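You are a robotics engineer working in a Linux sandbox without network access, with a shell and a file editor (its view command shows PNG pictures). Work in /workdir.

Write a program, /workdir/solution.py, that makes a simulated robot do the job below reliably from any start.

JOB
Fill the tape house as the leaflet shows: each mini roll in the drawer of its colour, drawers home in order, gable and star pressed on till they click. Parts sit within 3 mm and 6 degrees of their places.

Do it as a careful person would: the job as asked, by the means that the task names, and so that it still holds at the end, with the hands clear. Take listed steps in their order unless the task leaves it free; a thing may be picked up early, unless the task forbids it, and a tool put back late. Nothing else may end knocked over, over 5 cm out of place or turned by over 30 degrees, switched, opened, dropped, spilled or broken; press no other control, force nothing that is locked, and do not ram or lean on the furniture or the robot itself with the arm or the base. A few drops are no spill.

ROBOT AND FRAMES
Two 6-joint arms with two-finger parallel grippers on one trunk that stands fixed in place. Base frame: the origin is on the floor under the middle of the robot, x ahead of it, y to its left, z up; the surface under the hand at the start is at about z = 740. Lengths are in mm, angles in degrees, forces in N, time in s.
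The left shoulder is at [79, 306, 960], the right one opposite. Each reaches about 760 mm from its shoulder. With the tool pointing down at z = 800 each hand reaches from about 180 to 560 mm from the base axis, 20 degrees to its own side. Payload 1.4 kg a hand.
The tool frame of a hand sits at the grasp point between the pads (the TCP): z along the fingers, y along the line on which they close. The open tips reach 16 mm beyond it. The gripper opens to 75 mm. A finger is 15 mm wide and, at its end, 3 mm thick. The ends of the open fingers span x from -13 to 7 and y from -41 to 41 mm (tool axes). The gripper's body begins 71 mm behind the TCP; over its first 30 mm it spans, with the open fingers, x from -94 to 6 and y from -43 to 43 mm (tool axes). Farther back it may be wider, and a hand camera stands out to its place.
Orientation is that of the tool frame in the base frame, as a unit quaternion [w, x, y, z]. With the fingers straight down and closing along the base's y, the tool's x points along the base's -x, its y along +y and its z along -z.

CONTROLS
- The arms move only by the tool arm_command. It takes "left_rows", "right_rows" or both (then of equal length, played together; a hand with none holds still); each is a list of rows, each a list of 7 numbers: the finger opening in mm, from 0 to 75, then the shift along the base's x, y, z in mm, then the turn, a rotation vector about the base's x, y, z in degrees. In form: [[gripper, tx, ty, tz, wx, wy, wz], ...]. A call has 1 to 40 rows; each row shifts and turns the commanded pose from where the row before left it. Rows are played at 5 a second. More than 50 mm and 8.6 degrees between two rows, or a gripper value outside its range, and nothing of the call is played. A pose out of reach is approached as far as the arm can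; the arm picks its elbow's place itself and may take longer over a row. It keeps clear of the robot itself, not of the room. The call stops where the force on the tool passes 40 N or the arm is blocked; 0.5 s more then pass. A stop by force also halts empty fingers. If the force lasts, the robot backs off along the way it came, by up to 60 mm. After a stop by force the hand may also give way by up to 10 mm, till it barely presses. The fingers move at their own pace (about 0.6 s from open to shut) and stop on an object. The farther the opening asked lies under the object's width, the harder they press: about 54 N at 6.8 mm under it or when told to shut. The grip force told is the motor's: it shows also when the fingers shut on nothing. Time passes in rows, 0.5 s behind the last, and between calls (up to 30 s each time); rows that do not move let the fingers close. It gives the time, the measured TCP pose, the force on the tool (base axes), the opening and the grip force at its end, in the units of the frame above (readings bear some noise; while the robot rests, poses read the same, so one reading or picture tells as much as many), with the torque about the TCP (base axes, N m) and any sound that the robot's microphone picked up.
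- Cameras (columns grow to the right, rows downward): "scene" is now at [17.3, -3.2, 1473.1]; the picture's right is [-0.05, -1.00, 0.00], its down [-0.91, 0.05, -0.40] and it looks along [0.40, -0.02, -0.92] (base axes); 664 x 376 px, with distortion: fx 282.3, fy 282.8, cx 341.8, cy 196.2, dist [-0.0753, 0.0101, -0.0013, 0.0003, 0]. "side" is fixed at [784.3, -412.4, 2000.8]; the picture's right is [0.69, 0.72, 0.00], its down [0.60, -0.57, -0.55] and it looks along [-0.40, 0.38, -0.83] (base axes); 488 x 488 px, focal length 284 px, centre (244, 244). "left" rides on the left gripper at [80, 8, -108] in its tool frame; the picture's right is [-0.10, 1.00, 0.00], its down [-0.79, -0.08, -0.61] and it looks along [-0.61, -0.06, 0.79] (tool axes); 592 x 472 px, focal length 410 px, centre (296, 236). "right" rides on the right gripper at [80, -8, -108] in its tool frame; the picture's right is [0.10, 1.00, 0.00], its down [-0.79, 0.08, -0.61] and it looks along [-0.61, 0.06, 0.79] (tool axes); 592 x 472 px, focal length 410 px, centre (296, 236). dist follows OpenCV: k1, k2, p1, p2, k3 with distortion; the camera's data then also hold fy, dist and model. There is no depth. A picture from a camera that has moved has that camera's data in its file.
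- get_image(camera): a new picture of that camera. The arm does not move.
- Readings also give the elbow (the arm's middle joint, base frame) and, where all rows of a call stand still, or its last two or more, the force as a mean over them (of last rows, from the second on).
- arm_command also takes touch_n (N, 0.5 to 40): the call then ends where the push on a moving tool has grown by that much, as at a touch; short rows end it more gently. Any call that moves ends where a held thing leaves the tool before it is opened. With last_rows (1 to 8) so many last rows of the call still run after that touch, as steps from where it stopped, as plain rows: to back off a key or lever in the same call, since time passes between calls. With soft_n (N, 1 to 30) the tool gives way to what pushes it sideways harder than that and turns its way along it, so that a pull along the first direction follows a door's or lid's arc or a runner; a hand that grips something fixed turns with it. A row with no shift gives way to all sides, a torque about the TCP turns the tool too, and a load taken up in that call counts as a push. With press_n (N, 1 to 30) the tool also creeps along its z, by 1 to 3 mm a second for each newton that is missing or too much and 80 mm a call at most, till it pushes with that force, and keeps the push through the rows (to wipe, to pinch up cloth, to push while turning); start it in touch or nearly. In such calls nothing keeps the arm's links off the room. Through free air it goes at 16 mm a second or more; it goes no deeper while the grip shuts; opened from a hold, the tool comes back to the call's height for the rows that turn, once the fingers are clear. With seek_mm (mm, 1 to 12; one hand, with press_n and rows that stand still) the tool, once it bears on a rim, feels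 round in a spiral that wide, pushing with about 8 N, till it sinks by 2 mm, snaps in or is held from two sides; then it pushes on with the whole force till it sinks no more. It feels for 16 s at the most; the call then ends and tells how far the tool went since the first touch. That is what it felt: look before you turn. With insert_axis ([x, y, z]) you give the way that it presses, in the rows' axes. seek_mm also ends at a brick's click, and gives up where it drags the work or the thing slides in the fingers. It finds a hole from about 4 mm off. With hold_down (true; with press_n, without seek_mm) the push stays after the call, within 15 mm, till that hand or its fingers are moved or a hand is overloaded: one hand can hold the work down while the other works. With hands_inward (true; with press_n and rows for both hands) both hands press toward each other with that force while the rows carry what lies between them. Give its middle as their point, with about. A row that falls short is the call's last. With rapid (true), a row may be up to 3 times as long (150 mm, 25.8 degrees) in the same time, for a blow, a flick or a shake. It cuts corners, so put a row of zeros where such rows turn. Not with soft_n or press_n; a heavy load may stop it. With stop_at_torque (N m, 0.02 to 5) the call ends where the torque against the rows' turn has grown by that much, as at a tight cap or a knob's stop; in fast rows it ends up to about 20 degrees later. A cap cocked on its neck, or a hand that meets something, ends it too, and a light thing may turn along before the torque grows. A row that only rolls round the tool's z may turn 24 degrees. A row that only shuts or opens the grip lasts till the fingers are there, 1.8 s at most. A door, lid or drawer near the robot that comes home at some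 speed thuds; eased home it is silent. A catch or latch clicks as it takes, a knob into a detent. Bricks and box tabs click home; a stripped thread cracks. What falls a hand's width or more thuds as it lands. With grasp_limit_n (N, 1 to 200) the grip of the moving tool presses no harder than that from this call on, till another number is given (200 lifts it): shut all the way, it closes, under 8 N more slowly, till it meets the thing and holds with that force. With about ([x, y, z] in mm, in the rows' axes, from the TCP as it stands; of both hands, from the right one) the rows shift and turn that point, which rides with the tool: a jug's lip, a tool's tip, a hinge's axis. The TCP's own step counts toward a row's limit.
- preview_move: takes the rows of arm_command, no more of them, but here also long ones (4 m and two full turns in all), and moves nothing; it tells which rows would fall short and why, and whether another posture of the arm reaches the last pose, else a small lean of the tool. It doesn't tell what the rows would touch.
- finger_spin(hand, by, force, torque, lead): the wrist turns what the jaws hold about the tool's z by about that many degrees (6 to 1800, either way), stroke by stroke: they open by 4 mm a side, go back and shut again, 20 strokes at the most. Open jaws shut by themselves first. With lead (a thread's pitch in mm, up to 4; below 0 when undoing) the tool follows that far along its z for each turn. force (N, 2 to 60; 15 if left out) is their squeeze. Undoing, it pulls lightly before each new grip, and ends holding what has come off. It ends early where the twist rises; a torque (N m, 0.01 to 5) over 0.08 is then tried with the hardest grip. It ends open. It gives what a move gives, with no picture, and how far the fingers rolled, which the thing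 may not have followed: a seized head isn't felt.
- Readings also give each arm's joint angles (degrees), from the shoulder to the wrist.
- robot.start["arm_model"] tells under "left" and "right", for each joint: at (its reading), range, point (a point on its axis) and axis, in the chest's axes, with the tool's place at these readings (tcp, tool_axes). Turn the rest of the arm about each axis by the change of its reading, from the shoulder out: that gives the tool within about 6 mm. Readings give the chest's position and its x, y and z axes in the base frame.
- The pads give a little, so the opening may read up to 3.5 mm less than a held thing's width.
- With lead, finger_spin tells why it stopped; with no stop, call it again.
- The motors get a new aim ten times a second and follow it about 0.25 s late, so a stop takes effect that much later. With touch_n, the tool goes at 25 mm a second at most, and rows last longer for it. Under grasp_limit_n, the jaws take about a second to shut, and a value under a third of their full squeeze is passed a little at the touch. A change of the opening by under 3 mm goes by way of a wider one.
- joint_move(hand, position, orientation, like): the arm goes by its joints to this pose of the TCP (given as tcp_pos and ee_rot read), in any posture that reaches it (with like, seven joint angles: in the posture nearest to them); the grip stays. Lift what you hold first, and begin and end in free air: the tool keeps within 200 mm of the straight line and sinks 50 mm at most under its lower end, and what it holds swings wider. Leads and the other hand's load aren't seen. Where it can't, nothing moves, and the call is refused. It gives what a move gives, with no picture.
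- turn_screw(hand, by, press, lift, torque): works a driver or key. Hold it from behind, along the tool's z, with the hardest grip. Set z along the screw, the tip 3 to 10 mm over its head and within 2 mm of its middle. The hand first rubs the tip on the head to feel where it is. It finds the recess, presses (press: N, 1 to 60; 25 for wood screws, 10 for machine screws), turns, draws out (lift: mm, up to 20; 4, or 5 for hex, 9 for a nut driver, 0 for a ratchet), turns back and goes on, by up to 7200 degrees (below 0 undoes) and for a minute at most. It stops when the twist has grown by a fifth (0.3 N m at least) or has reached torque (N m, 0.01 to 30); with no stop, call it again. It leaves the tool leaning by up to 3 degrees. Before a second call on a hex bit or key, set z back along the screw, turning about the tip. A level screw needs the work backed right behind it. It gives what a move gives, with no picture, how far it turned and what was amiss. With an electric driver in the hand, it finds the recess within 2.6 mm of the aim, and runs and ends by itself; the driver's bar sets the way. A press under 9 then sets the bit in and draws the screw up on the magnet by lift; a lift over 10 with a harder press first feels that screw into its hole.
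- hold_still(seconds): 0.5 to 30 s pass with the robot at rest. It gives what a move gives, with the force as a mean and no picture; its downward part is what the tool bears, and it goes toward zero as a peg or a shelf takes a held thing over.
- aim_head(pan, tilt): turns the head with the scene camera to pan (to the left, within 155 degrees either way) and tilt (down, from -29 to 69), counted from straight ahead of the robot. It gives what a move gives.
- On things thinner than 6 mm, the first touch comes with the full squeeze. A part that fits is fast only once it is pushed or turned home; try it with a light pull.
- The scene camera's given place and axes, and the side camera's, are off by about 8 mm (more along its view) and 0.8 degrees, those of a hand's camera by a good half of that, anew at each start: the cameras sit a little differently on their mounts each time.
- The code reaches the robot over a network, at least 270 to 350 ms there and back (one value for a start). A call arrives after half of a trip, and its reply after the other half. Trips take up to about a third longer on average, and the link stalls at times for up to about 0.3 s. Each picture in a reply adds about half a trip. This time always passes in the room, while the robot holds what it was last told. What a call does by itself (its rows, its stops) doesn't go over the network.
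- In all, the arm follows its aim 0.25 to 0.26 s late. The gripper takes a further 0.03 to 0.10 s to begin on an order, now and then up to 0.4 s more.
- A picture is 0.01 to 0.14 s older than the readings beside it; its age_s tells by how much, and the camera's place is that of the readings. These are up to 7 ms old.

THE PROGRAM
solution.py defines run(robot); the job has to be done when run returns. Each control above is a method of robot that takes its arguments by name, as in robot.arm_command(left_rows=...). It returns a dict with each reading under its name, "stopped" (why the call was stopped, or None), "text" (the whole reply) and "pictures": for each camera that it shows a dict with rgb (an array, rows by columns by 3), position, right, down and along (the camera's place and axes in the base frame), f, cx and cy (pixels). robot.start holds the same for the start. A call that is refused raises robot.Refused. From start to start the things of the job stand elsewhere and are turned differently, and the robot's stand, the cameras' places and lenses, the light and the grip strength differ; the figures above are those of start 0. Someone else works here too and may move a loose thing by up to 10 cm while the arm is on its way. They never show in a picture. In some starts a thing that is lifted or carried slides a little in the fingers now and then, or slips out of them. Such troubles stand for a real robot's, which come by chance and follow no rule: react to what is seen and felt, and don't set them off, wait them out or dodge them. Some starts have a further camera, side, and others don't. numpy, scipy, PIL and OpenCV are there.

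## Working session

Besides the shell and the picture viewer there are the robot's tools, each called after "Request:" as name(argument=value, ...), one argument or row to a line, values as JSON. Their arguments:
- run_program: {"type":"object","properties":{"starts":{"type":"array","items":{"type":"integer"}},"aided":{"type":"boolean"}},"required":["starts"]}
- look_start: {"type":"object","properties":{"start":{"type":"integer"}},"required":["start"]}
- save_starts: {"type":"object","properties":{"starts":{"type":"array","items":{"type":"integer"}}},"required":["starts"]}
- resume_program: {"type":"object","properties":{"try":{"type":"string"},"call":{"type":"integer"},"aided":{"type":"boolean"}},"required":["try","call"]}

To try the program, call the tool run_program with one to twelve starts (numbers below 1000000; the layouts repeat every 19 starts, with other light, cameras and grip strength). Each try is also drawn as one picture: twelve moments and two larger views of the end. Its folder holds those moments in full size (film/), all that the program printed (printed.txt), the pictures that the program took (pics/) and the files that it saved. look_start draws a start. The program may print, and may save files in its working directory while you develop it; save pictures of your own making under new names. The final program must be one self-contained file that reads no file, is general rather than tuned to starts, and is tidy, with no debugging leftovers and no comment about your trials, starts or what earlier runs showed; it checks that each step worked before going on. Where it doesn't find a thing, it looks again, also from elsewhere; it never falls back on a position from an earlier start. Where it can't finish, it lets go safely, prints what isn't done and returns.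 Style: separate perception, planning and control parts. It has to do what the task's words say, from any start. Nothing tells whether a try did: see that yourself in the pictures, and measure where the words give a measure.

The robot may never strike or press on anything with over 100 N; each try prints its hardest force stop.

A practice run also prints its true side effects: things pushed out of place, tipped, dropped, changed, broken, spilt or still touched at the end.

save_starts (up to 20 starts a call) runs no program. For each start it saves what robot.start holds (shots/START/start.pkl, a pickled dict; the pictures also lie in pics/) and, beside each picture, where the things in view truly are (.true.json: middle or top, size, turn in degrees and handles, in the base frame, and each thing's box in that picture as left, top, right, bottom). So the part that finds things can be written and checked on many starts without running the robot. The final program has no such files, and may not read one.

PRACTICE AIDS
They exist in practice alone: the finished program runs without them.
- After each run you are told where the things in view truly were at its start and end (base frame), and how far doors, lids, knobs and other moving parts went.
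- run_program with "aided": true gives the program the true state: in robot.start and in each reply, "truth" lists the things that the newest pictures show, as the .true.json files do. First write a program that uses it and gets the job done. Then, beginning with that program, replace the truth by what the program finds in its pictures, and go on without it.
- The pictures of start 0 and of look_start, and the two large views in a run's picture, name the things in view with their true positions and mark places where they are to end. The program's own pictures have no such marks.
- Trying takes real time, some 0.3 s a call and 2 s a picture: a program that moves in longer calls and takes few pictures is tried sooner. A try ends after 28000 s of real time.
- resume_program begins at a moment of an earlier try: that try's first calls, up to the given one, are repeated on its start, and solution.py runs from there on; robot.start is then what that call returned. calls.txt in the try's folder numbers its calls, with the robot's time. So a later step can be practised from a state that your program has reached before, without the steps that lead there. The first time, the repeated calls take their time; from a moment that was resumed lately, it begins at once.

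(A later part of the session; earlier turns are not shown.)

```bash
cd /workdir/dev/src; cat 50* 60*
```

```text
# =============================================================================
# Perception: the things on the table, followed from picture to picture
# =============================================================================

LEAST_SUPPORT = {ROLL: 0.52, DRAWER: 0.46, HOUSE: 0.48, FULL_HOLDER: 0.5, FULL_BLOCK: 0.4, LEAFLET: 0.75,
                 HOLDER: 0.4, BLOCK: 0.4, GABLE: 0.4, STAR: 0.4}
TABLE_SPOTS = box(np.arange(240, 830, 25), np.arange(-725, 726, 25), [TABLE + 12])


class View:
    """A picture, the arm that took it, and the things that have been recognised in it."""

    def __init__(self, world, arm, picture):
        self.world, self.arm, self.picture = world, arm, picture
        self.found = []

    def hands(self):
        back = inverse(self.arm.camera)
        return [part for arm in self.world.arms for part in hand_parts(back @ arm.pose, arm.opening)]

    def screens(self, but=None):
        back = inverse(self.arm.camera)
        return self.hands() + [(thing.shape, back @ thing.pose) for thing in self.world.things
                               if thing is not but and not thing.missed]

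    def guess(self, thing):
        return inverse(self.arm.camera) @ thing.pose

    def rates(self, thing):
        """A thing's step in its own frame, as the camera sees it, for a unit of each unknown."""
        return step_map(inverse(thing.pose)) @ (thing.rates() - self.arm.rates() - self.arm.mount_rates())

    def doubt(self, thing):
        return self.world.estimate.doubt(self.rates(thing))

    def measurement(self, thing, sighting):
        rates, miss, noise = sighting.measurement(self.guess(thing))
        return rates @ self.rates(thing), miss, noise

    def coverage(self, thing):
        """About how many pixels of a thing's edges lie in the picture."""
        points = carry(self.guess(thing), thing.shape.points[::3])
        inside = self.picture.sees(points, ()) & (points[:, 2] < SIGHT + 100)
        return thing.shape.solids.radius * (inside * self.picture.focal / points[:, 2]).mean()

    def white(self):
        """The tint of the table, which is nearly grey."""
        points = carry(inverse(self.arm.camera), TABLE_SPOTS)
        points = points[self.picture.sees(points, self.screens())]
        colours = self.picture.at(self.picture.rgb, self.picture.pixels(points)) if len(points) else np.zeros((0, 3))
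        colours = colours[colours.max(axis=1) < 250]
        return np.median(-np.diff(np.log(colours + 8.0)), axis=0) if len(colours) > 10 else np.zeros(2)


class World:
    """Keeps the list of things, and brings it up to date with each picture."""

    def __init__(self):
        self.estimate = Estimate()
        self.arms, self.things, self.spare_slots = [], [], []
        self.unseen = np.ones(len(TABLE_SPOTS))
        self.rims = {}

    def create(self, shape):
        slot = self.spare_slots.pop() if self.spare_slots else self.estimate.add(np.zeros(6), np.zeros(6))
        self.things.append(Thing(shape, self.estimate, slot))
        return self.things[-1]

    def remove(self, thing):
        for borne in self.borne_by(thing):
            self.remove(borne)
        self.things.remove(thing)
        self.spare_slots.append(thing.slot)

    def borne_by(self, bearer):
        return [thing for thing in self.things if thing.bearer is bearer]

    def family(self, thing):
        """A thing and all that it bears."""
        return [thing, *(member for borne in self.borne_by(thing) for member in self.family(borne))]

    def sought_as(self, thing):
        """The shape by which a thing is found anew."""
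        full = [shape for shape, (stand, _, _) in STANDS.items() if stand is thing.shape]
        return full[0] if full and self.borne_by(thing) else thing.shape

    def of(self, shape):
        return [thing for thing in self.things if thing.shape is shape]

    def observe(self, arm, picture, wanted=()):
        """Follows the known things in a picture, and searches it for missed things and for the wanted shapes."""
        view = View(self, arm, picture)
        arm.forget_wander()
        for thing in self.things:
            thing.sighting = None
        sizes = {thing: view.coverage(thing) for thing in self.things}
        for thing in sorted(self.things, key=sizes.get, reverse=True)[:10]:
            if sizes[thing] > 3:
                self.follow(view, thing)
        missed = [self.sought_as(thing) for thing in self.things if thing.missed and not thing.bearer]
        for shape in FINDERS:
            if shape in (*wanted, *missed):
                self.discover(view, shape)
        if wanted and not any(thing.name for thing in self.things):
            self.note_rim(view)
        if wanted:
            points = carry(inverse(arm.camera), TABLE_SPOTS)
            self.unseen *= 1 - 0.8 * plainness(points) * covered(picture, points, view.screens())
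        for thing in list(self.things):
            if thing in self.things and not (thing.name or thing.bearer) and thing.missed >= min(3, thing.seen):
                self.remove(thing)
        return view

    def note_rim(self, view):
        side = view.arm.chain.side
        rim = find_rim(view.picture, view.arm.camera, view.picture.silhouettes(view.hands(), 12), side)
        if rim[0] > max(4.0, 0.7 * self.rims.get(side, [0])[0]):
            self.rims[side] = rim

    def inside_rims(self, points):
        """How far points are from the table's sides, beyond which there may be walls."""
        ways = [side * (offset + slant * points[..., 0] - points[..., 1])
                for side, (_, offset, slant) in self.rims.items()]
        return np.min(ways + [np.full(points.shape[:-1], 1000.0)], axis=0)

    def calibrate(self, arm, picture):
        """Learns how the camera sits on its mount, from where the empty fingers show."""
        shape = joined(*((FINGERS[side], shift(y=side * arm.opening / 2)) for side in FINGERS))
        rates = -step_map(inverse(arm.pose)) @ arm.mount_rates()
        guess = inverse(arm.mount)
        sighting = Sighting(picture, shape, guess, self.estimate.doubt(rates), ())
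        if sighting.support > 0.4:
            own, miss, noise = sighting.measurement(guess)
            self.estimate.absorb(own @ rates, miss, noise)
        return sighting.support > 0.4

    def follow(self, view, thing):
        guess, doubt, screens = view.guess(thing), view.doubt(thing), view.screens(but=thing)
        if np.trace(doubt[:2, :2]) > 14.0 ** 2:
            return
        sighting = Sighting(view.picture, thing.shape, guess, doubt, screens)
        if sighting.share < 0.18 and len(sighting.shown) < 70:
            return
        least = LEAST_SUPPORT[thing.shape]
        plain = (sighting.share > 0.45 or len(sighting.shown) > 150) and sighting.distance < 0.85 * SIGHT
        if (plain or thing.root in self.arms) and sighting.support < least + 0.15:
            second = Sighting(view.picture, thing.shape, guess, doubt + np.diag(thing.apparent(thing.play) ** 2), screens)
            if second.support > max(least, sighting.support + 0.1):
                sighting = second
                thing.loosen(thing.play)
        if sighting.support < (least - 0.05 if plain else least) or sighting.balance < 0.4 * least:
            thing.missed += plain
            return
        if thing.shape is HOUSE and not thing.name:
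            twin = Sighting(view.picture, HOUSE, FINDERS[HOUSE].twins(sighting.pose)[1], doubt, screens)
            if twin.support * twin.evidence > 1.1 * sighting.support * sighting.evidence:
                return self.remove(thing)
        if self.estimate.surprise(*view.measurement(thing, sighting)) > 30:
            if not plain and thing.root not in self.arms:
                return
            self.estimate.loosen(view.arm.slot[ArmModel.WANDER], 2 * ArmModel.WANDER_SPREAD)
            thing.loosen(thing.play / 4 + floating(0.3, 0.3) * bool(thing.bearer))
        self.accept(view, thing, sighting)

    def accept(self, view, thing, sighting):
        self.estimate.absorb(*view.measurement(thing, sighting))
        thing.sighting, thing.seen, thing.missed = sighting, thing.seen + 1, 0
        view.found.append(thing)
        if thing.bearer or thing.shape not in SMALL:
            return
        colour = sighting.colour()
        if colour is not None and sighting.share > 0.4:
            thing.tints.append(-np.diff(colour) - view.white)
        if thing.shape is DRAWER:
            thing.knob_votes += sighting.knob_votes()
            thing.spin(90 * thing.knob_votes.argmax())

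    def discover(self, view, shape):
        finder, picture = FINDERS[shape], view.picture
        hidden = picture.silhouettes(view.hands(), 12)
        hidden |= picture.silhouettes([(thing.shape, view.guess(thing)) for thing in view.found], 2)
        back = inverse(view.arm.camera)
        for candidate in back @ np.reshape(finder.candidates(picture, view.arm.camera, hidden), (-1, 4, 4)):
            place = self.on_table(view.arm.camera, candidate, finder)
            if any(overlapping(shape, place, other.shape, other.pose) for other in view.found):
                continue
            thing = self.create(shape)
            sighting = self.first_sighting(view, thing, place, finder)
            if sighting is None:
                self.remove(thing)
                continue
            self.accept(view, thing, sighting)
            if shape in STANDS:
                thing.shape, part, seat = STANDS[shape]
                view.found.append(self.create(part))
                view.found[-1].put(thing, seat, floating(0.3, 0.3), floating(0.5, 1.0))
            self.identify(view, thing)
            if shape not in SMALL:
                break

    @staticmethod
    def on_table(camera, seen, finder):
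        """The pose on the table that shows its outline where a pose in the camera's frame does."""
        place = camera @ seen @ finder.middle
        ray = carry(place, (0, 0, finder.level)) - camera[:3, 3]
        spot = camera[:3, 3] + ray * (TABLE + finder.level - camera[2, 3]) / ray[2]
        return upright(*spot[:2], TABLE, yaw_of(place)) @ inverse(finder.middle)

    def first_sighting(self, view, thing, place, finder):
        """Fits a newly created thing near a candidate's place; None unless it plainly is there."""
        shape, tries = thing.shape, []
        screens = view.hands() + [(other.shape, view.guess(other)) for other in self.things if other is not thing
                                  and not other.missed and (other in view.found or other.shape is not shape)]
        loose = sliding(150.0, 0.0 if shape is ROLL else 0.5 * finder.yaws[1])
        for twin in finder.twins(place)[:2 if shape in (HOUSE, FULL_HOLDER) else 1]:
            thing.put(None, twin, loose)
            doubt, guess = view.doubt(thing), view.guess(thing)
            middle = finder.middle @ shift(z=finder.level)
            ray = (guess @ middle)[:3, 3] @ guess[:3, :3]
            across = np.linalg.svd(ray[None])[2][1:] @ step_map(inverse(middle))[:3]
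            noise = (0.8 * finder.cell) ** 2 * np.eye(2)
            doubt -= doubt @ across.T @ np.linalg.solve(across @ doubt @ across.T + noise, across @ doubt)
            tries.append((Sighting(view.picture, shape, guess, doubt, screens), twin))
        sighting, twin = max(tries, key=lambda one: one[0].support * one[0].evidence)
        least = LEAST_SUPPORT[shape] + 0.7 * max(0.0, 0.55 - sighting.share)
        if sighting.support < least or sighting.balance < 0.7 * least or sighting.share < 0.3:
            return None
        thing.put(None, self.on_table(view.arm.camera, sighting.pose, finder), loose * (1, 1, 1, 1, 1, 3))
        return sighting if self.estimate.surprise(*view.measurement(thing, sighting)) < 25 else None

    def identify(self, view, new):
        """If a discovered thing is one that is already listed, that one takes its place."""
        others = sorted((thing for thing in self.of(new.shape) if thing is not new),
                        key=lambda thing: gap(thing.pose, new.pose))
        old = next((thing for thing in others if thing.colour == new.colour
                    or gap(thing.pose, new.pose) < 22 and not thing.bearer), None)
        if old is None and (new.colour or new.shape not in SMALL) and not any(thing.name for thing in others):
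            return
        if old and old not in view.found and old.root not in self.arms:
            same = self.merge(old, new)
            if same or old.missed or not old.name or not old.bearer and gap(old.pose, new.pose) < 130:
                old.slot, new.slot = new.slot, old.slot
                old.bearer, old.seat, old.play, old.knob_votes = None, new.seat, new.play, new.knob_votes
                old.sighting, old.seen, old.missed = new.sighting, old.seen * same + 1, 0
                old.tints = old.tints * same + new.tints
                view.found.append(old)
        self.remove(new)
        view.found[:] = [thing for thing in view.found if thing in self.things]

    def merge(self, old, new):
        """Takes two things as standing at the same place, if that is believable."""
        rates = (step_map(pose(-new.pose[:3, 3])) @ (new.rates() - old.rates()))[:2]
        measurement = rates, (old.pose - new.pose)[:2, 3], 1.5 ** 2 * np.eye(2)
        if old.bearer or self.estimate.surprise(*measurement) > 16:
            return False
        self.estimate.absorb(*measurement)
        new.knob_votes += np.roll(old.knob_votes, -round((yaw_of(new.pose) - yaw_of(old.pose)) / 90))
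        if new.shape is DRAWER:
            new.spin(90 * new.knob_votes.argmax())
        return True

    def coloured(self, shape):
        """The surest thing of a shape for each colour that has been found."""
        return {thing.colour: thing for thing in sorted(self.of(shape), key=lambda thing: thing.seen)}


def plainness(points):
    """How well small things can be made out at points in a camera's frame, from 0 to 1."""
    return (2.0 - points[..., 2] / (0.5 * SIGHT)).clip(0, 1)


def covered(picture, points, screens):
    """Which spots on the table a picture shows, with some room around them."""
    pixels = picture.pixels(points)
    margin = 30 * picture.focal / points[:, 2:].clip(20)
    inside = ((pixels > margin) & (pixels < picture.size - margin)).all(axis=1)
    return inside & picture.sees(points, screens)


def overlapping(shape, place, other_shape, other_place):
    """Whether two things could not both stand where they do."""
    points = carry(inverse(other_place) @ place, shape.skin)
    return other_shape.bulk.distance(points).min() < -5.0
# =============================================================================
# Planning: room around the arm, and routes through it
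# =============================================================================

def balls(points, radius):
    return np.c_[points, np.full(len(points), radius)]


FINGER_BALLS = np.vstack([balls(finger.skin, 0.0) for finger in FINGERS.values()])
BODY_BALLS = np.vstack([balls(box(np.linspace(-82, -6, 5), np.linspace(-44, 44, 6), (-78, -92)), 13.0),
                        balls(box([-44], [0], (-115, -140, -165)), 42.0), balls(box((0, 25, 50), [0], [-122]), 15.0),
                        balls(box((76, 86), (-8, 8), (-106, -118)), 14.0)])
FINGER_SIDES = np.repeat(list(FINGERS), [len(finger.skin) for finger in FINGERS.values()])
FAR = 40.0
TRUNK_FRONT = 135.0


def placed(things):
    """Things as obstacles: shapes with poses."""
    return [(thing.shape, thing.pose) for thing in things]


def skin_of(things, frame):
    """Points all over some things, in a frame."""
    return np.vstack([np.zeros((0, 3)), *(carry(inverse(frame) @ thing.pose, thing.shape.skin) for thing in things)])


def room_among(obstacles, points, radii=0.0):
    """For each row of points, the least distance of their balls from any obstacle."""
    radii = np.broadcast_to(radii, points.shape[1])
    room = np.full(len(points), FAR)
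    low, high = points.min(axis=1) - radii.max(), points.max(axis=1) + radii.max()
    for shape, place in obstacles:
        corners = carry(place, box(*shape.bulk.bounds.T))
        bottom, top = corners.min(axis=0) - 0.7 * FAR, corners.max(axis=0) + 0.7 * FAR
        rows = np.flatnonzero(((low < top) & (high > bottom)).all(axis=1))
        near = points[rows]
        row, column = np.nonzero(((near + radii[:, None] > bottom) & (near - radii[:, None] < top)).all(axis=2))
        if len(row):
            gaps = shape.bulk.distance(carry(inverse(place), near[row, column])) - radii[column]
            np.minimum.at(room, rows[row], gaps)
    return room


class Space:
    """The room that an arm, and what it holds, has among the things."""

    def __init__(self, world, arm, ignore=(), with_other_hand=False):
        self.world, self.arm = world, arm
        load = skin_of([thing for thing in world.things if thing.root is arm and thing not in ignore], arm.pose)
        self.carried = np.vstack([FINGER_BALLS, BODY_BALLS, balls(load, 0.0)])
        self.obstacles = placed(thing for thing in world.things if thing.root is not arm and thing not in ignore)
        self.obstacles += [part for other in world.arms if with_other_hand and other is not arm
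                           for part in hand_parts(other.pose, other.opening)]

    def balls(self, tools, joints, openings):
        """The centres of the balls that fill the load, the hand and the forearm, and their radii."""
        frames = self.arm.frames(joints)
        hand = carry(tools, self.carried[:, :3])
        hand[:, :len(FINGER_SIDES)] += FINGER_SIDES[:, None] * (tools[:, :3, 1] * openings[:, None] / 2)[:, None]
        links = [carry(frames[2], box([FOREARM[0] / 2], [0], (0, 65, 130, 195))),
                 carry(frames[3], [(0, 0, 0), (0, 0, 50)])]
        return np.concatenate([hand, *links], axis=1), np.r_[self.carried[:, 3], np.full(6, 45.0)]

    def room(self, tools, openings):
        """The room at each tool pose: below zero in a collision or out of reach."""
        joints = self.arm.solve(tools)
        room = np.full(len(tools), -50.0)
        able = slack(joints) > 1.5
        if able.any():
            points, radii = self.balls(tools[able], joints[able], np.broadcast_to(openings, len(tools))[able])
            inside = self.world.inside_rims(points) + RIM_WIDTH - radii
            ahead = np.where(points[..., 2] < 1000, points[..., 0] - radii - TRUNK_FRONT, FAR)[:, :-6]
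            room[able] = np.min([room_among(self.obstacles, points, radii), inside.min(axis=1), ahead.min(axis=1),
                                 (points[..., 2] - radii).min(axis=1) - TABLE], axis=0)
        return room


def to_polar(arm, tool):
    """A tool pose as bearing, radius and height from the shoulder's axis, twist, and two angles of swing."""
    x, y, _ = tool[:3, 3] - arm.chain.shoulder
    bearing = math.degrees(math.atan2(y, x))
    hand = turn("z", -bearing) @ tool @ FINGERS_DOWN
    twist = yaw_of(hand)
    return np.r_[bearing, math.hypot(x, y), tool[2, 3], twist, turn_vector((turn("z", -twist) @ hand)[:3, :3])[:2]]


def from_polar(arm, polar):
    bearing, radius, height, twist = polar.T[:4]
    swing = identities([len(polar)])
    swing[:, :3, :3] = Rotation.from_rotvec(np.c_[polar[:, 4:], np.zeros(len(polar))], degrees=True).as_matrix()
    return upright(*arm.chain.shoulder[:2], height, bearing) @ upright(radius, 0, 0, twist) @ swing @ FINGERS_DOWN


POLAR_SCALE = np.array([7.5, 1.0, 1.0, 3.0, 4.0, 4.0])


def route(space, start, goal, opening, wanted_room=12.0):
    """Tool poses that lead from start to goal clear of all things, low where possible; None if there is no way."""
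    arm = space.arm
    ends = np.array([to_polar(arm, start), to_polar(arm, goal)])
    lifts, pulls = grid((0, 30, 65, 100, 150, 210), (0, 70, 160))
    detours = np.c_[np.zeros(len(lifts)), -pulls, lifts, np.zeros((len(lifts), 3))][1:]
    nodes = np.vstack([ends, *(end + detours for end in ends)])
    nodes = np.vstack([nodes, *(np.c_[nodes[2:, :3], np.tile(end[3:], (len(nodes) - 2, 1))] for end in ends)])
    nodes = nodes[np.sort(np.unique(np.c_[nodes, np.arange(len(nodes)) == 1].round(), axis=0, return_index=True)[1])]
    rooms = space.room(from_polar(arm, nodes), opening)
    if rooms[1] <= -50:
        return None
    ends_room = rooms[:2].clip(None, wanted_room)
    nodes = nodes[(rooms > wanted_room) | (np.arange(len(nodes)) < 2)]
    lengths = np.linalg.norm((nodes[:, None] - nodes) * POLAR_SCALE, axis=2)
    costs, legs = lengths + 30.0, {}
    while True:
        way = shortest_way(costs)
        if way is None:
            return None
        for a, b in zip(way, way[1:]):
            if (a, b) not in legs:
                leg = np.linspace(nodes[a], nodes[b], int(lengths[a, b] / 14) + 2)
                from_ends = np.linalg.norm((leg[:, None] - ends) * POLAR_SCALE, axis=2)
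                needed = (ends_room - 1.0 + 0.15 * from_ends).min(axis=1).clip(None, wanted_room)
                legs[a, b] = from_polar(arm, leg)
                if (space.room(legs[a, b], opening) < needed)[1:].any():
                    costs[a, b] = np.inf
                    break
        else:
            return np.concatenate([legs[a, b] for a, b in zip(way, way[1:])])


def shortest_way(costs):
    """The cheapest chain of nodes from node 0 to node 1."""
    total, before = np.full(len(costs), np.inf), np.zeros(len(costs), int)
    total[0] = 0.0
    for _ in range(4):
        through = total[:, None] + costs
        better = through.min(axis=0) < total
        total[better], before[better] = through.min(axis=0)[better], through.argmin(axis=0)[better]
    way = [1]
    while np.isfinite(total[1]) and way[0] != 0:
        way.insert(0, before[way[0]])
    return way if way[0] == 0 else None


def best_view(world, weights, highest_only=False):
    """The arm and tool pose from which the most of the weighted table spots show, and how well each one does."""
    options = []
    wanted = np.flatnonzero(weights > 0.03 * weights.max())
    stations = ((280, 1000), (430, 960), (380, 900), (520, 940), (550, 890))[:2 if highest_only else None]
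    bearings, yaws, tilts = grid(np.arange(-42, 43, 14), (-60, -30, 0, 30, 60), (0, 15, 30))
    for arm in world.arms:
        tools = np.concatenate([upright(*arm.chain.shoulder[:2], height, bearings) @ shift(radius)
                                @ pointing(yaws, tilts) for radius, height in stations])
        if arm.chain.side not in world.rims:
            tools = tools[arm.chain.side * (tools[:, 1, 3] - arm.chain.shoulder[1]) < -30]
        tools = tools[Space(world, arm).room(tools, arm.opening) > 25]
        points = carry(inverse(tools @ arm.mount), TABLE_SPOTS[wanted])
        across, down = (points[..., k] / points[..., 2].clip(1) for k in (0, 1))
        inside = (np.abs(across) < 0.62) & (down > -0.48) & (down < np.where(np.abs(across) > 0.3, 0.4, -0.05))
        scores = inside * plainness(points)
        for k in np.argsort(-(scores @ weights[wanted]))[:40]:
            shown = np.zeros(len(weights))
            shown[wanted] = scores[k]
            for thing in world.things:
                if thing.shape not in SMALL and shown.any():
                    back = inverse(thing.pose)
                    eye = (back @ tools[k] @ arm.mount)[:3, 3]
                    shown[shown > 0] *= ~thing.shape.bulk.hides(carry(back, TABLE_SPOTS[shown > 0]), eye)
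            way = np.abs(arm.solve(tools[k]) - arm.joints).max()
            options.append((shown @ weights / (1 + way / 200), arm, tools[k], shown))
    return max(options, key=lambda option: option[0])[1:]
```

```bash
cd /workdir/dev/src; cat 64* 66* 70*
```

```text
# =============================================================================
# Planning: how to take a thing, and where to carry or slide it
# =============================================================================

class Grasp(NamedTuple):
    """The tool's pose in a thing's frame. With no width, the shut fingers push or hook the thing."""

    seat: np.ndarray
    width: float
    lift: float
    cost: float = 0.0

    @property
    def opening(self):
        return min(MAX_OPENING, self.width + 20.0) if self.width else 0.0


class Move(NamedTuple):
    cost: float
    arm: ArmModel
    grasp: Grasp
    goal: np.ndarray
    blockers: tuple = ()


def pinch(spot, depth, yaw, tilt):
    """The tool with its pads on a spot, and its tips past that spot by a depth."""
    return shift(*spot) @ pointing(yaw, tilt) @ shift(z=depth - 16.0)


def fingertip(spot, yaw, tilt, roll=0.0):
    """The tool with the front corner of its shut fingers on a spot."""
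    return shift(*spot) @ pointing(yaw, tilt, roll) @ shift(-7.0, 0.0, -16.0)


def tilt_cost(tilt):
    return tilt ** 2 / 60


def drawer_grasps():
    for tilt in (0, 15, 30, 40, 47):
        for yaw in (0, 180):
            for back in (0.0, 13.0)[:1 + (tilt > 30)]:
                seat = turn("z", yaw) @ pinch((-back, 0, 15 + tilt / 20), 9.0, 0, tilt)
                yield Grasp(seat, 48.0, 32.0, tilt_cost(tilt) + back)
            yield Grasp(pinch((-5.9, 0, 14 + tilt / 20), 8.0, yaw + 90, tilt), 59.8, 32.0, tilt_cost(tilt) + 12)


GRASPS = {
    ROLL: [Grasp(pinch((0, 0, 12.5 + tilt / 40), 4.0 + tilt / 30, yaw, tilt), 35.0, 22.0, tilt_cost(tilt))
           for tilt in (0, 15, 30, 40, 48) for yaw in range(0, 360, 20)],
    DRAWER: list(drawer_grasps()),
    HOUSE: [Grasp(pinch((28, y, 87), 12.0, yaw, tilt), 56.0, 32.0, tilt_cost(tilt) + abs(y) / 4)
            for tilt in (0, 15, 30, 45) for yaw in (90, 270) for y in (0, -54, 54, -98, 98)],
    GABLE: [Grasp(pinch((0, 0, 52), 16.0, yaw, tilt), 16.0, 48.0, tilt_cost(tilt))
            for tilt in (0, 10, 20, 30, 40, 48) for yaw in (90, 270)],
    HOLDER: [Grasp(pinch((0, y, 11 + tilt / 15), 6.0, yaw, tilt), 60.0, 24.0, tilt_cost(tilt) + abs(y) / 8)
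             for tilt in (0, 25, 45) for yaw in (90, 270) for y in (0, -100, 100)],
    STAR: [*(Grasp(pinch((0, 0, 36), 12.0, yaw, tilt), 12.0, 45.0, tilt_cost(tilt))
             for tilt in (0, 15, 30, 40, 48) for yaw in (90, 270)),
           *(Grasp(pinch((0, 0, 40.4), 10.0, yaw, tilt), 45.6, 40.0, tilt_cost(tilt) + 15)
             for tilt in (0, 15, 30, 40, 48) for yaw in (0, 180))]}
STOWING_GRASP = Grasp(pinch((-21, 0, 16), 8.0, 0, 33), 48.0, 32.0)
PUSHING_SEAT, PUSHING_OPENING = fingertip((-24, 0, 14), 0, 42), 26.0
# A drawer's way into its cubby: depth, slant (1 is the full one), and room from the wall and the floor.
ENTRY = ((-6.0, 1.0, 3.0), (3.5, 1.0, 3.0), (4.0, 1.0, -2.0), (9.0, 0.85, -2.0), (16.0, 0.35, -1.0),
         (22.0, 0.1, 0.2), (30.0, 0.0, 0.7))
CUPS = {ROLL: (15.0, 10.85, 7.0), DRAWER: (26.0, 21.0, 9.0)}


def entering(cubby, side, depth, slant, room):
    """A drawer's pose in the house's frame, with its nose up and turned away from the wall on one side."""
    corner = cubby @ shift(-24.3, side * (24.75 - room), room)
    return corner @ turn("z", -7.0 * side * slant) @ turn("y", -12.0 * slant) @ shift(depth - 24.0, -24.0 * side)


def strain(arm, tools):
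    """A cost that grows as the joints near their limits."""
    left = slack(arm.solve(tools))
    return np.where(left > 2.0, 2.0 * (20.0 - left).clip(0), np.inf)


def landing_costs(space, tools, grasps):
    """What it costs to come down from above to each tool pose; infinite where the hand has no room."""
    lifts, openings = np.array([(grasp.lift, grasp.opening) for grasp in grasps]).T
    costs = strain(space.arm, tools)
    for share in (0.0, 0.5, 1.0):
        able = np.isfinite(costs)
        room = space.room(shift(z=share * lifts[able]) @ tools[able], openings[able])
        costs[able] += np.where(room > 2.0, 3.0 * (7.0 - room).clip(0), np.inf)
    return costs


def takeable(world, arm, place, grasps, ignore=()):
    """The grasps that an arm can take on a thing at some place, with their costs, the cheapest first."""
    if not grasps:
        return []
    costs = landing_costs(Space(world, arm, ignore), place @ np.array([grasp.seat for grasp in grasps]), grasps)
    return sorted(((cost + grasp.cost, grasp) for cost, grasp in zip(costs, grasps) if np.isfinite(cost)),
                  key=lambda option: option[0])


def graspable(world, thing):
    return any(takeable(world, arm, thing.pose, GRASPS[thing.shape]) for arm in world.arms)


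def plan_carry(world, thing, goals, costs, grasps=None):
    """The cheapest way to lift a thing to one of the goals, or None."""
    moves = []
    for arm in world.arms:
        space = Space(world, arm, ignore=world.family(thing))
        for cost, grasp in takeable(world, arm, thing.pose, grasps or GRASPS[thing.shape])[:12]:
            best = np.argsort(costs + strain(arm, goals @ grasp.seat))[:12]
            totals = cost + costs[best] + landing_costs(space, goals[best] @ grasp.seat, [grasp] * len(best))
            moves.append(Move(totals.min(), arm, grasp, goals[best[totals.argmin()]]))
    return min((move for move in moves if np.isfinite(move.cost)), key=lambda move: move.cost, default=None)


def free_places(world, thing, shunned):
    """Poses in easy reach where a small thing would stand well clear of the others, with their costs."""
    spots = shift(*grid(np.arange(275.0, 600.0, 25.0), np.arange(-650.0, 651.0, 25.0), [TABLE]))
    reach = np.min([gap(spots, pose(arm.chain.shoulder)) for arm in world.arms], axis=0)
    spots = spots[(reach < 520) & (reach > 230) & (world.inside_rims(spots[:, :3, 3]) > 110)]
    others = placed(other for other in world.things if other.root is other and other is not thing)
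    rim = carry(spots, prism([*circle(thing.shape.bulk.radius, 12), (0, 0)], 2, [8.0]))
    room = np.minimum(room_among(others, rim), room_among(shunned, rim) + 10)
    costs = gap(spots, thing.pose) / 6 + 2.0 * (28.0 - room).clip(0)
    best = [k for k in np.argsort(costs) if room[k] > 10][:24]
    yaws = np.arange(-180.0, 180.0, 30.0)
    return (spots[best, None] @ turn("z", yaws)).reshape(-1, 4, 4), np.add.outer(costs[best], np.abs(yaws) / 12).ravel()


def sweep(thing, goal):
    """The poses through which a thing slides to a goal."""
    length = gap(thing.pose, goal) + thing.shape.bulk.radius * np.radians(abs(wrap(yaw_of(goal) - yaw_of(thing.pose))))
    return between(thing.pose, goal, int(length / 20) + 2)


def plan_slide(world, thing, choices, score, least_gain, hooked=False):
    """The slide over the table that lowers a score most, or None. Choices are grasps, each with its goals.

    Small parts that can be lifted away do not bar a slide; they are listed as its blockers.
    """
    family = world.family(thing)
    loose = [other for other in world.things if other.root is other and other.shape in SMALL and other is not thing
             and gap(other.pose, thing.pose) < 400 and graspable(world, other)]
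    ignored = [member for other in loose for member in world.family(other)] + family
    fixed = placed(other for other in world.things if other not in ignored)
    skin, now = skin_of(family, thing.pose), score(thing.pose[None])[0]
    needed = min(6.0, room_among(fixed, carry(thing.pose[None], skin))[0] - 1.0)

    @functools.cache
    def fits(goal_bytes):
        points = carry(sweep(thing, np.frombuffer(goal_bytes).reshape(4, 4)), skin)
        return room_among(fixed, points).min() > needed and world.inside_rims(points).min() > 0

    options = []
    for arm in world.arms:
        goals_of = {id(grasp): goals for grasp, goals in choices}
        grasps = [grasp for grasp, _ in choices]
        for cost, grasp in takeable(world, arm, thing.pose, grasps, ignored[:len(ignored) - len(family) + hooked])[:14]:
            goals = goals_of[id(grasp)]
            scores = score(goals)
            totals = np.where(scores < now - least_gain, scores + (cost + strain(arm, goals @ grasp.seat)) / 3, np.inf)
            options += [Move(total, arm, grasp, goal) for total, goal in zip(totals, goals) if np.isfinite(total)]
    moves, tried = [], 0
    for move in sorted(options, key=lambda move: move.cost):
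        if not fits(move.goal.tobytes()):
            continue
        tried += 1
        if len(moves) > 10 or tried > 150:
            break
        poses = sweep(thing, move.goal)
        tools = np.vstack([poses, [shift(z=move.grasp.lift) @ move.goal]]) @ move.grasp.seat
        space = Space(world, move.arm, ignored)
        if space.room(tools, move.grasp.opening).min() > 2.0 and np.ptp(np.diff(move.arm.solve(tools), axis=0)) < 90:
            hand = space.balls(tools, move.arm.solve(tools), np.full(len(tools), move.grasp.opening))
            blockers = tuple(other for other in loose if room_among(placed([other]), *hand).min() < 4
                             or room_among([(thing.shape, p) for p in poses], skin_of([other], np.eye(4))[None]) < 7)
            moves.append(move._replace(cost=move.cost + 25.0 * len(blockers), blockers=blockers))
    return min(moves, key=lambda move: move.cost, default=None)


def hooks(world, thing):
    """Ways to put the shut fingers into a roll or a drawer, each with the goals that it may be drawn to."""
    rim, radius, depth = CUPS[thing.shape]
    shoulder = min((arm.chain.shoulder for arm in world.arms), key=lambda spot: gap(pose(spot), thing.pose))
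    outward = upright(*thing.pose[:3, 3], np.degrees(np.arctan2(*(thing.pose[:2, 3] - shoulder[:2])[::-1])))
    angles, ways = grid(np.arange(0.0, 360.0, 15.0), (25.0, 45.0, 70.0, 100.0, 140.0, 190.0))
    goals = shift(ways * np.cos(np.radians(angles)), ways * np.sin(np.radians(angles))) @ thing.pose
    for yaw, tilt, roll in zip(*grid((-25, 0, 25), (20, 35, 45, 52, 58), (0, -50, 50, -100, 100))):
        tool = pointing(yaw, tilt, roll)
        points = carry(tool, HOOK_POINTS)
        sunk = points[points[:, 2] < points[:, 2].min() + depth]
        middle = (sunk.min(axis=0) + sunk.max(axis=0)) / 2
        spare = radius - np.linalg.norm((sunk - middle)[:, :2], axis=1).max()
        if spare > 1.5:
            tool = outward @ shift(-middle[0] - max(0.0, spare - 4), -middle[1], rim - depth / 2 - middle[2]) @ tool
            cost = tilt_cost(tilt) + abs(roll) / 5 + 8.0 * max(0.0, 4 - spare)
            yield Grasp(inverse(thing.pose) @ tool, 0.0, 20.0, cost), goals


HOOK_POINTS = np.vstack([finger.solids.surface(1.5) for finger in FINGERS.values()])
HOOK_POINTS = HOOK_POINTS[HOOK_POINTS[:, 2] > -12]


def remoteness(world, places):
    """How hard a small part is to get at: its distance from the nearer shoulder, and more behind a large thing."""
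    shoulders = np.array([arm.chain.shoulder[:2] for arm in world.arms])
    ways = shoulders[:, None] - places[:, :2, 3]
    way = ways[np.linalg.norm(ways, axis=2).argmin(axis=0), np.arange(len(places))]
    reach = np.linalg.norm(way, axis=1)
    line = places[:, None, :3, 3] + np.pad(way / reach[:, None], ((0, 0), (0, 1)))[:, None] * np.arange(30, 150, 15)[:, None]
    large = placed(thing for thing in world.things if thing.shape not in SMALL)
    hidden = (36.0 - room_among(large, line + (0, 0, 8))).clip(0, 60)
    return np.maximum(reach, 560 + reach / 20) + 2.0 * hidden


def holder_moves(world, holder):
    """Ways to turn the holder by one end, or to slide it with a grip, each with its goals."""
    full = bool(world.borne_by(holder))
    angles = np.arange(5.0, 66.0, 5.0)
    for end, yaw, tilt in zip(*grid((1, -1), (-40, -20, 0, 20, 40), (38, 48))):
        pivot = shift(y=-end * HOLDER_PIVOT)
        slant = math.tan(math.radians(tilt)) * math.cos(math.radians(yaw))
        pull = (13 + 20 * slant, end * 92, 20.0) if full else (35 + 11 * slant, end * 100, 5.0)
        for spot, sense in ((pull, end), ((-44.0, end * 100, 4.5), -end)):
            grasp = Grasp(fingertip(spot, yaw, tilt), 0.0, 30.0, tilt_cost(tilt) + abs(yaw) / 2)
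            yield grasp, holder.pose @ pivot @ turn("z", sense * angles) @ inverse(pivot)
    x, y, yaw = grid((0, -40, -80, -140, -200, 40, 80, 140, 200), (0, -50, 50, -110, 110, -200), np.arange(-90, 91, 15))
    goals = shift(x, y) @ holder.pose @ turn("z", yaw)
    for grasp in GRASPS[GABLE if full else HOLDER]:
        yield grasp._replace(seat=(GABLE_IN_HOLDER if full else np.eye(4)) @ grasp.seat, cost=grasp.cost + 60), goals


HOLDER_PIVOT = 110.0
# =============================================================================
# Planning: the steps of the job
# =============================================================================

WORK_ZONE = Shape([box((-205, 95), (-150, 150), (0, 30))], 50.0)
WORK_PLACE = upright(435.0, 20.0, TABLE, 0.0)


def astray(places):
    """How far poses of the house are from those at which both arms can work on it."""
    middles = (places @ shift(42.0))[..., :2, 3] - (WORK_PLACE @ shift(42.0))[:2, 3]
    return np.linalg.norm(middles * (1.0, 0.7), axis=-1) + 2.0 * np.abs(yaw_of(places))


def plan_house_slide(world, house):
    x, y, yaw = grid(np.arange(-90, 151, 30), np.arange(-150, 151, 37.5), np.arange(-180, 180, 15))
    goals = WORK_PLACE @ upright(42.0 + x, y, 0.0, yaw) @ shift(-42.0)
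    goals = goals[np.abs(wrap(yaw_of(goals) - yaw_of(house.pose))) < 130]
    return plan_slide(world, house, [(grasp, goals) for grasp in GRASPS[HOUSE]], astray, 12.0)


def plan_clearing(world, thing, shunned):
    """A way to lift a small part to a free place outside the shunned shapes."""
    return plan_carry(world, thing, *free_places(world, thing, shunned))


def insertion_cost(world, arm, house, drawer, side):
    cubby = CUBBIES[drawer.name]
    tools = house.pose @ np.array([entering(cubby, side, *stage) for stage in ENTRY]) @ STOWING_GRASP.seat
    tools = np.vstack([tools, house.pose @ cubby @ shift(np.array([0.0, -45.0])) @ PUSHING_SEAT])
    room = Space(world, arm, ignore=world.family(house) + world.family(drawer)).room(tools, 60.0).min()
    return strain(arm, tools).max() + 3.0 * max(0.0, 8.0 - room) if room > 2.0 else np.inf


def plan_stowing(world, house, drawer, place):
    """The cost, the arm and the leading side for taking a drawer from a place into its cubby."""
    options = []
    for arm in world.arms:
        for cost, _ in takeable(world, arm, place, [STOWING_GRASP], world.family(drawer)):
            options += [(cost + insertion_cost(world, arm, house, drawer, side), arm, side) for side in (1, -1)]
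    return min(options, key=lambda option: option[0], default=(np.inf, None, 0))


def plan_station(world, house, drawer):
    """A way to set a drawer down before the house, with its knob as near to the robot's side as can be."""
    x, y, yaw = grid((-105, -125), (-60, 0, 60), np.arange(-180, 180, 15))
    goals = house.pose @ upright(x, y, 0, yaw)
    others = placed(thing for thing in world.things if thing.root is not drawer)
    free = room_among(others, carry(goals, DRAWER.skin)) > 12
    costs = 2.0 * np.abs(yaw) + np.abs(y) / 10
    return plan_carry(world, drawer, goals[free], costs[free])


def plan_drop(world, roll, drawer, place):
    """A way to carry a roll over a drawer at some place, with the fingers' tips just above its rim."""
    moves = []
    for arm in world.arms:
        space = Space(world, arm, ignore=[roll, drawer])
        space.obstacles.append((DRAWER, shift(z=-9.0) @ place))
        yaws = np.arange(-180.0, 180.0, 20.0)
        for cost, grasp in takeable(world, arm, roll.pose, [g for g in GRASPS[ROLL] if g.cost <= tilt_cost(30)])[:8]:
            goals = place @ upright(0, 0, 27.0 - carry(grasp.seat, HOOK_POINTS)[:, 2].min(), yaws)
            totals = cost + landing_costs(space, goals @ grasp.seat, [grasp] * len(goals))
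            totals += np.abs(arm.solve(goals @ grasp.seat) - arm.solve(roll.pose @ grasp.seat))[:, 5] / 20
            totals = np.nan_to_num(totals, nan=np.inf)
            moves.append(Move(totals.min(), arm, grasp, goals[totals.argmin()]))
    return min((move for move in moves if move.cost < 1e6), key=lambda move: move.cost, default=None)
# =============================================================================
# Control: moving a soft arm with friction in its joints
# =============================================================================

class Trouble(Exception):
    """A step did not go as planned."""


class NoWay(Trouble):
    """No clear way was found; nothing has moved."""


class Arm(ArmModel):
    """Moves one arm. Each joint is aimed ahead of its path by what its friction holds it back."""

    DRAG = np.array([0.23, 0.23, 0.65, 0.48, 0.5, 0.45])
    DRAG_BY_LOAD = np.array([0.0, 0.07, 0.0, 0.0, 0.0, 0.0])

    def __init__(self, robot, name, world):
        super().__init__(name, np.round(robot.start["chest position"]), world.estimate)
        self.robot, self.world = robot, world
        self.take(robot.start)
        self.aim = self.joints
        self.grip = MAX_OPENING
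        self.load = self.grasp = None
        world.arms.append(self)

    def take(self, reply):
        joints = np.delete(reply[f"{self.name}_joint angles"], 2)
        self.read(self.chain.sharpen(joints, reply[f"{self.name}_tcp_pos"]), reply[f"{self.name}_gripper_width"])
        self.force = np.array(reply[f"{self.name}_ft_force"])

    def play(self, aims, grip=None, **options):
        """Plays joint aims, one to a row, and returns the reply."""
        self.grip = self.grip if grip is None else grip
        targets = self.chain.tool(np.vstack([self.aim, aims]))
        rows = []
        for before, after in zip(targets, targets[1:]):
            step = np.r_[after[:3, 3] - before[:3, 3], turn_vector(after[:3, :3] @ before[:3, :3].T)]
            parts = math.ceil(max(np.linalg.norm(step[:3]) / 49.5, np.linalg.norm(step[3:]) / 8.5, 1))
            rows += [[float(self.grip), *(step / parts).tolist()]] * parts
        for first in range(0, len(rows), 40):
            reply = self.robot.arm_command(**{f"{self.name}_rows": rows[first:first + 40]}, **options)
            for arm in self.world.arms:
                arm.take(reply)
            if reply["stopped"] or "commanded pose is now" in reply["text"]:
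                self.aim = self.joints
                return reply
        self.aim = aims[-1]
        return reply

    def drag(self, joints):
        return self.DRAG + self.DRAG_BY_LOAD * np.abs(self.chain.loads(joints))

    def paced(self, tools, speed):
        """The joint readings along a path of tool poses, one for each row, eased in and out."""
        joints = self.solve(tools)
        if np.isnan(joints).any():
            raise Trouble("a pose is out of reach")
        ways = np.linalg.norm(np.diff(tools[:, :3, 3], axis=0), axis=1)
        turns = np.linalg.norm(turn_vector(tools[1:, :3, :3] @ tools[:-1, :3, :3].swapaxes(1, 2)), axis=1)
        progress = np.r_[0.0, np.cumsum(np.maximum(ways, 5.5 * turns) + 1e-6)]
        rows = np.arange(math.ceil(5 * progress[-1] / speed) + 1)
        steps = np.minimum(np.minimum(rows + 1, len(rows) - rows), 2)
        marks = np.cumsum(steps) / steps.sum() * progress[-1]
        return np.stack([np.interp(marks, progress, column) for column in joints.T], axis=1)

    def led(self, path):
        """The aims that draw the joints along a path of readings."""
        aims, last, lead = [], self.joints, self.aim - self.joints
        for joints, drag in zip(path, self.drag(path)):
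            moving = np.abs(joints - last) > 0.03
            lead = np.where(moving, drag * np.sign(joints - last), lead)
            last = np.where(moving, joints, last)
            aims.append(last + lead + self.BACKLASH * np.sign(lead))
        return np.array(aims)

    def follow(self, tools, speed=200.0, grip=None, **options):
        reply = self.play(self.led(self.paced(tools, speed)), grip, **options)
        if reply["stopped"] and "touch_n" not in options:
            raise Trouble(f"the {self.name} arm stopped: {reply['stopped']}")
        return reply

    def straight(self, *goals, speed=80.0, **options):
        corners = [self.pose, *goals]
        return self.follow(np.concatenate([between(a, b, 6) for a, b in zip(corners, goals)]), speed, **options)

    def travel(self, goal, grip=None, speed=200.0, alone=True):
        for other in self.world.arms:
            if alone and other is not self:
                other.park()
        opening = self.opening if grip is None else max(grip, self.opening)
        tools = route(Space(self.world, self, with_other_hand=True), self.pose, goal, opening)
        if tools is None:
            raise NoWay(f"the {self.name} arm finds no clear way")
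        return self.follow(tools, speed, grip)

    def set_grip(self, grip, **options):
        return self.play([self.aim], grip, **options)

    def picture(self):
        return Picture(self.robot.get_image(camera=self.name)["pictures"][self.name])

    def look(self, *wanted):
        return self.world.observe(self, self.picture(), wanted)

    def park(self):
        rest = upright(*self.chain.shoulder[:2], 1010.0, 12.0 * self.chain.side) @ shift(190.0) @ FINGERS_DOWN
        if np.abs(self.solve(rest) - self.joints).max() > 8:
            self.travel(rest, alone=False)
```

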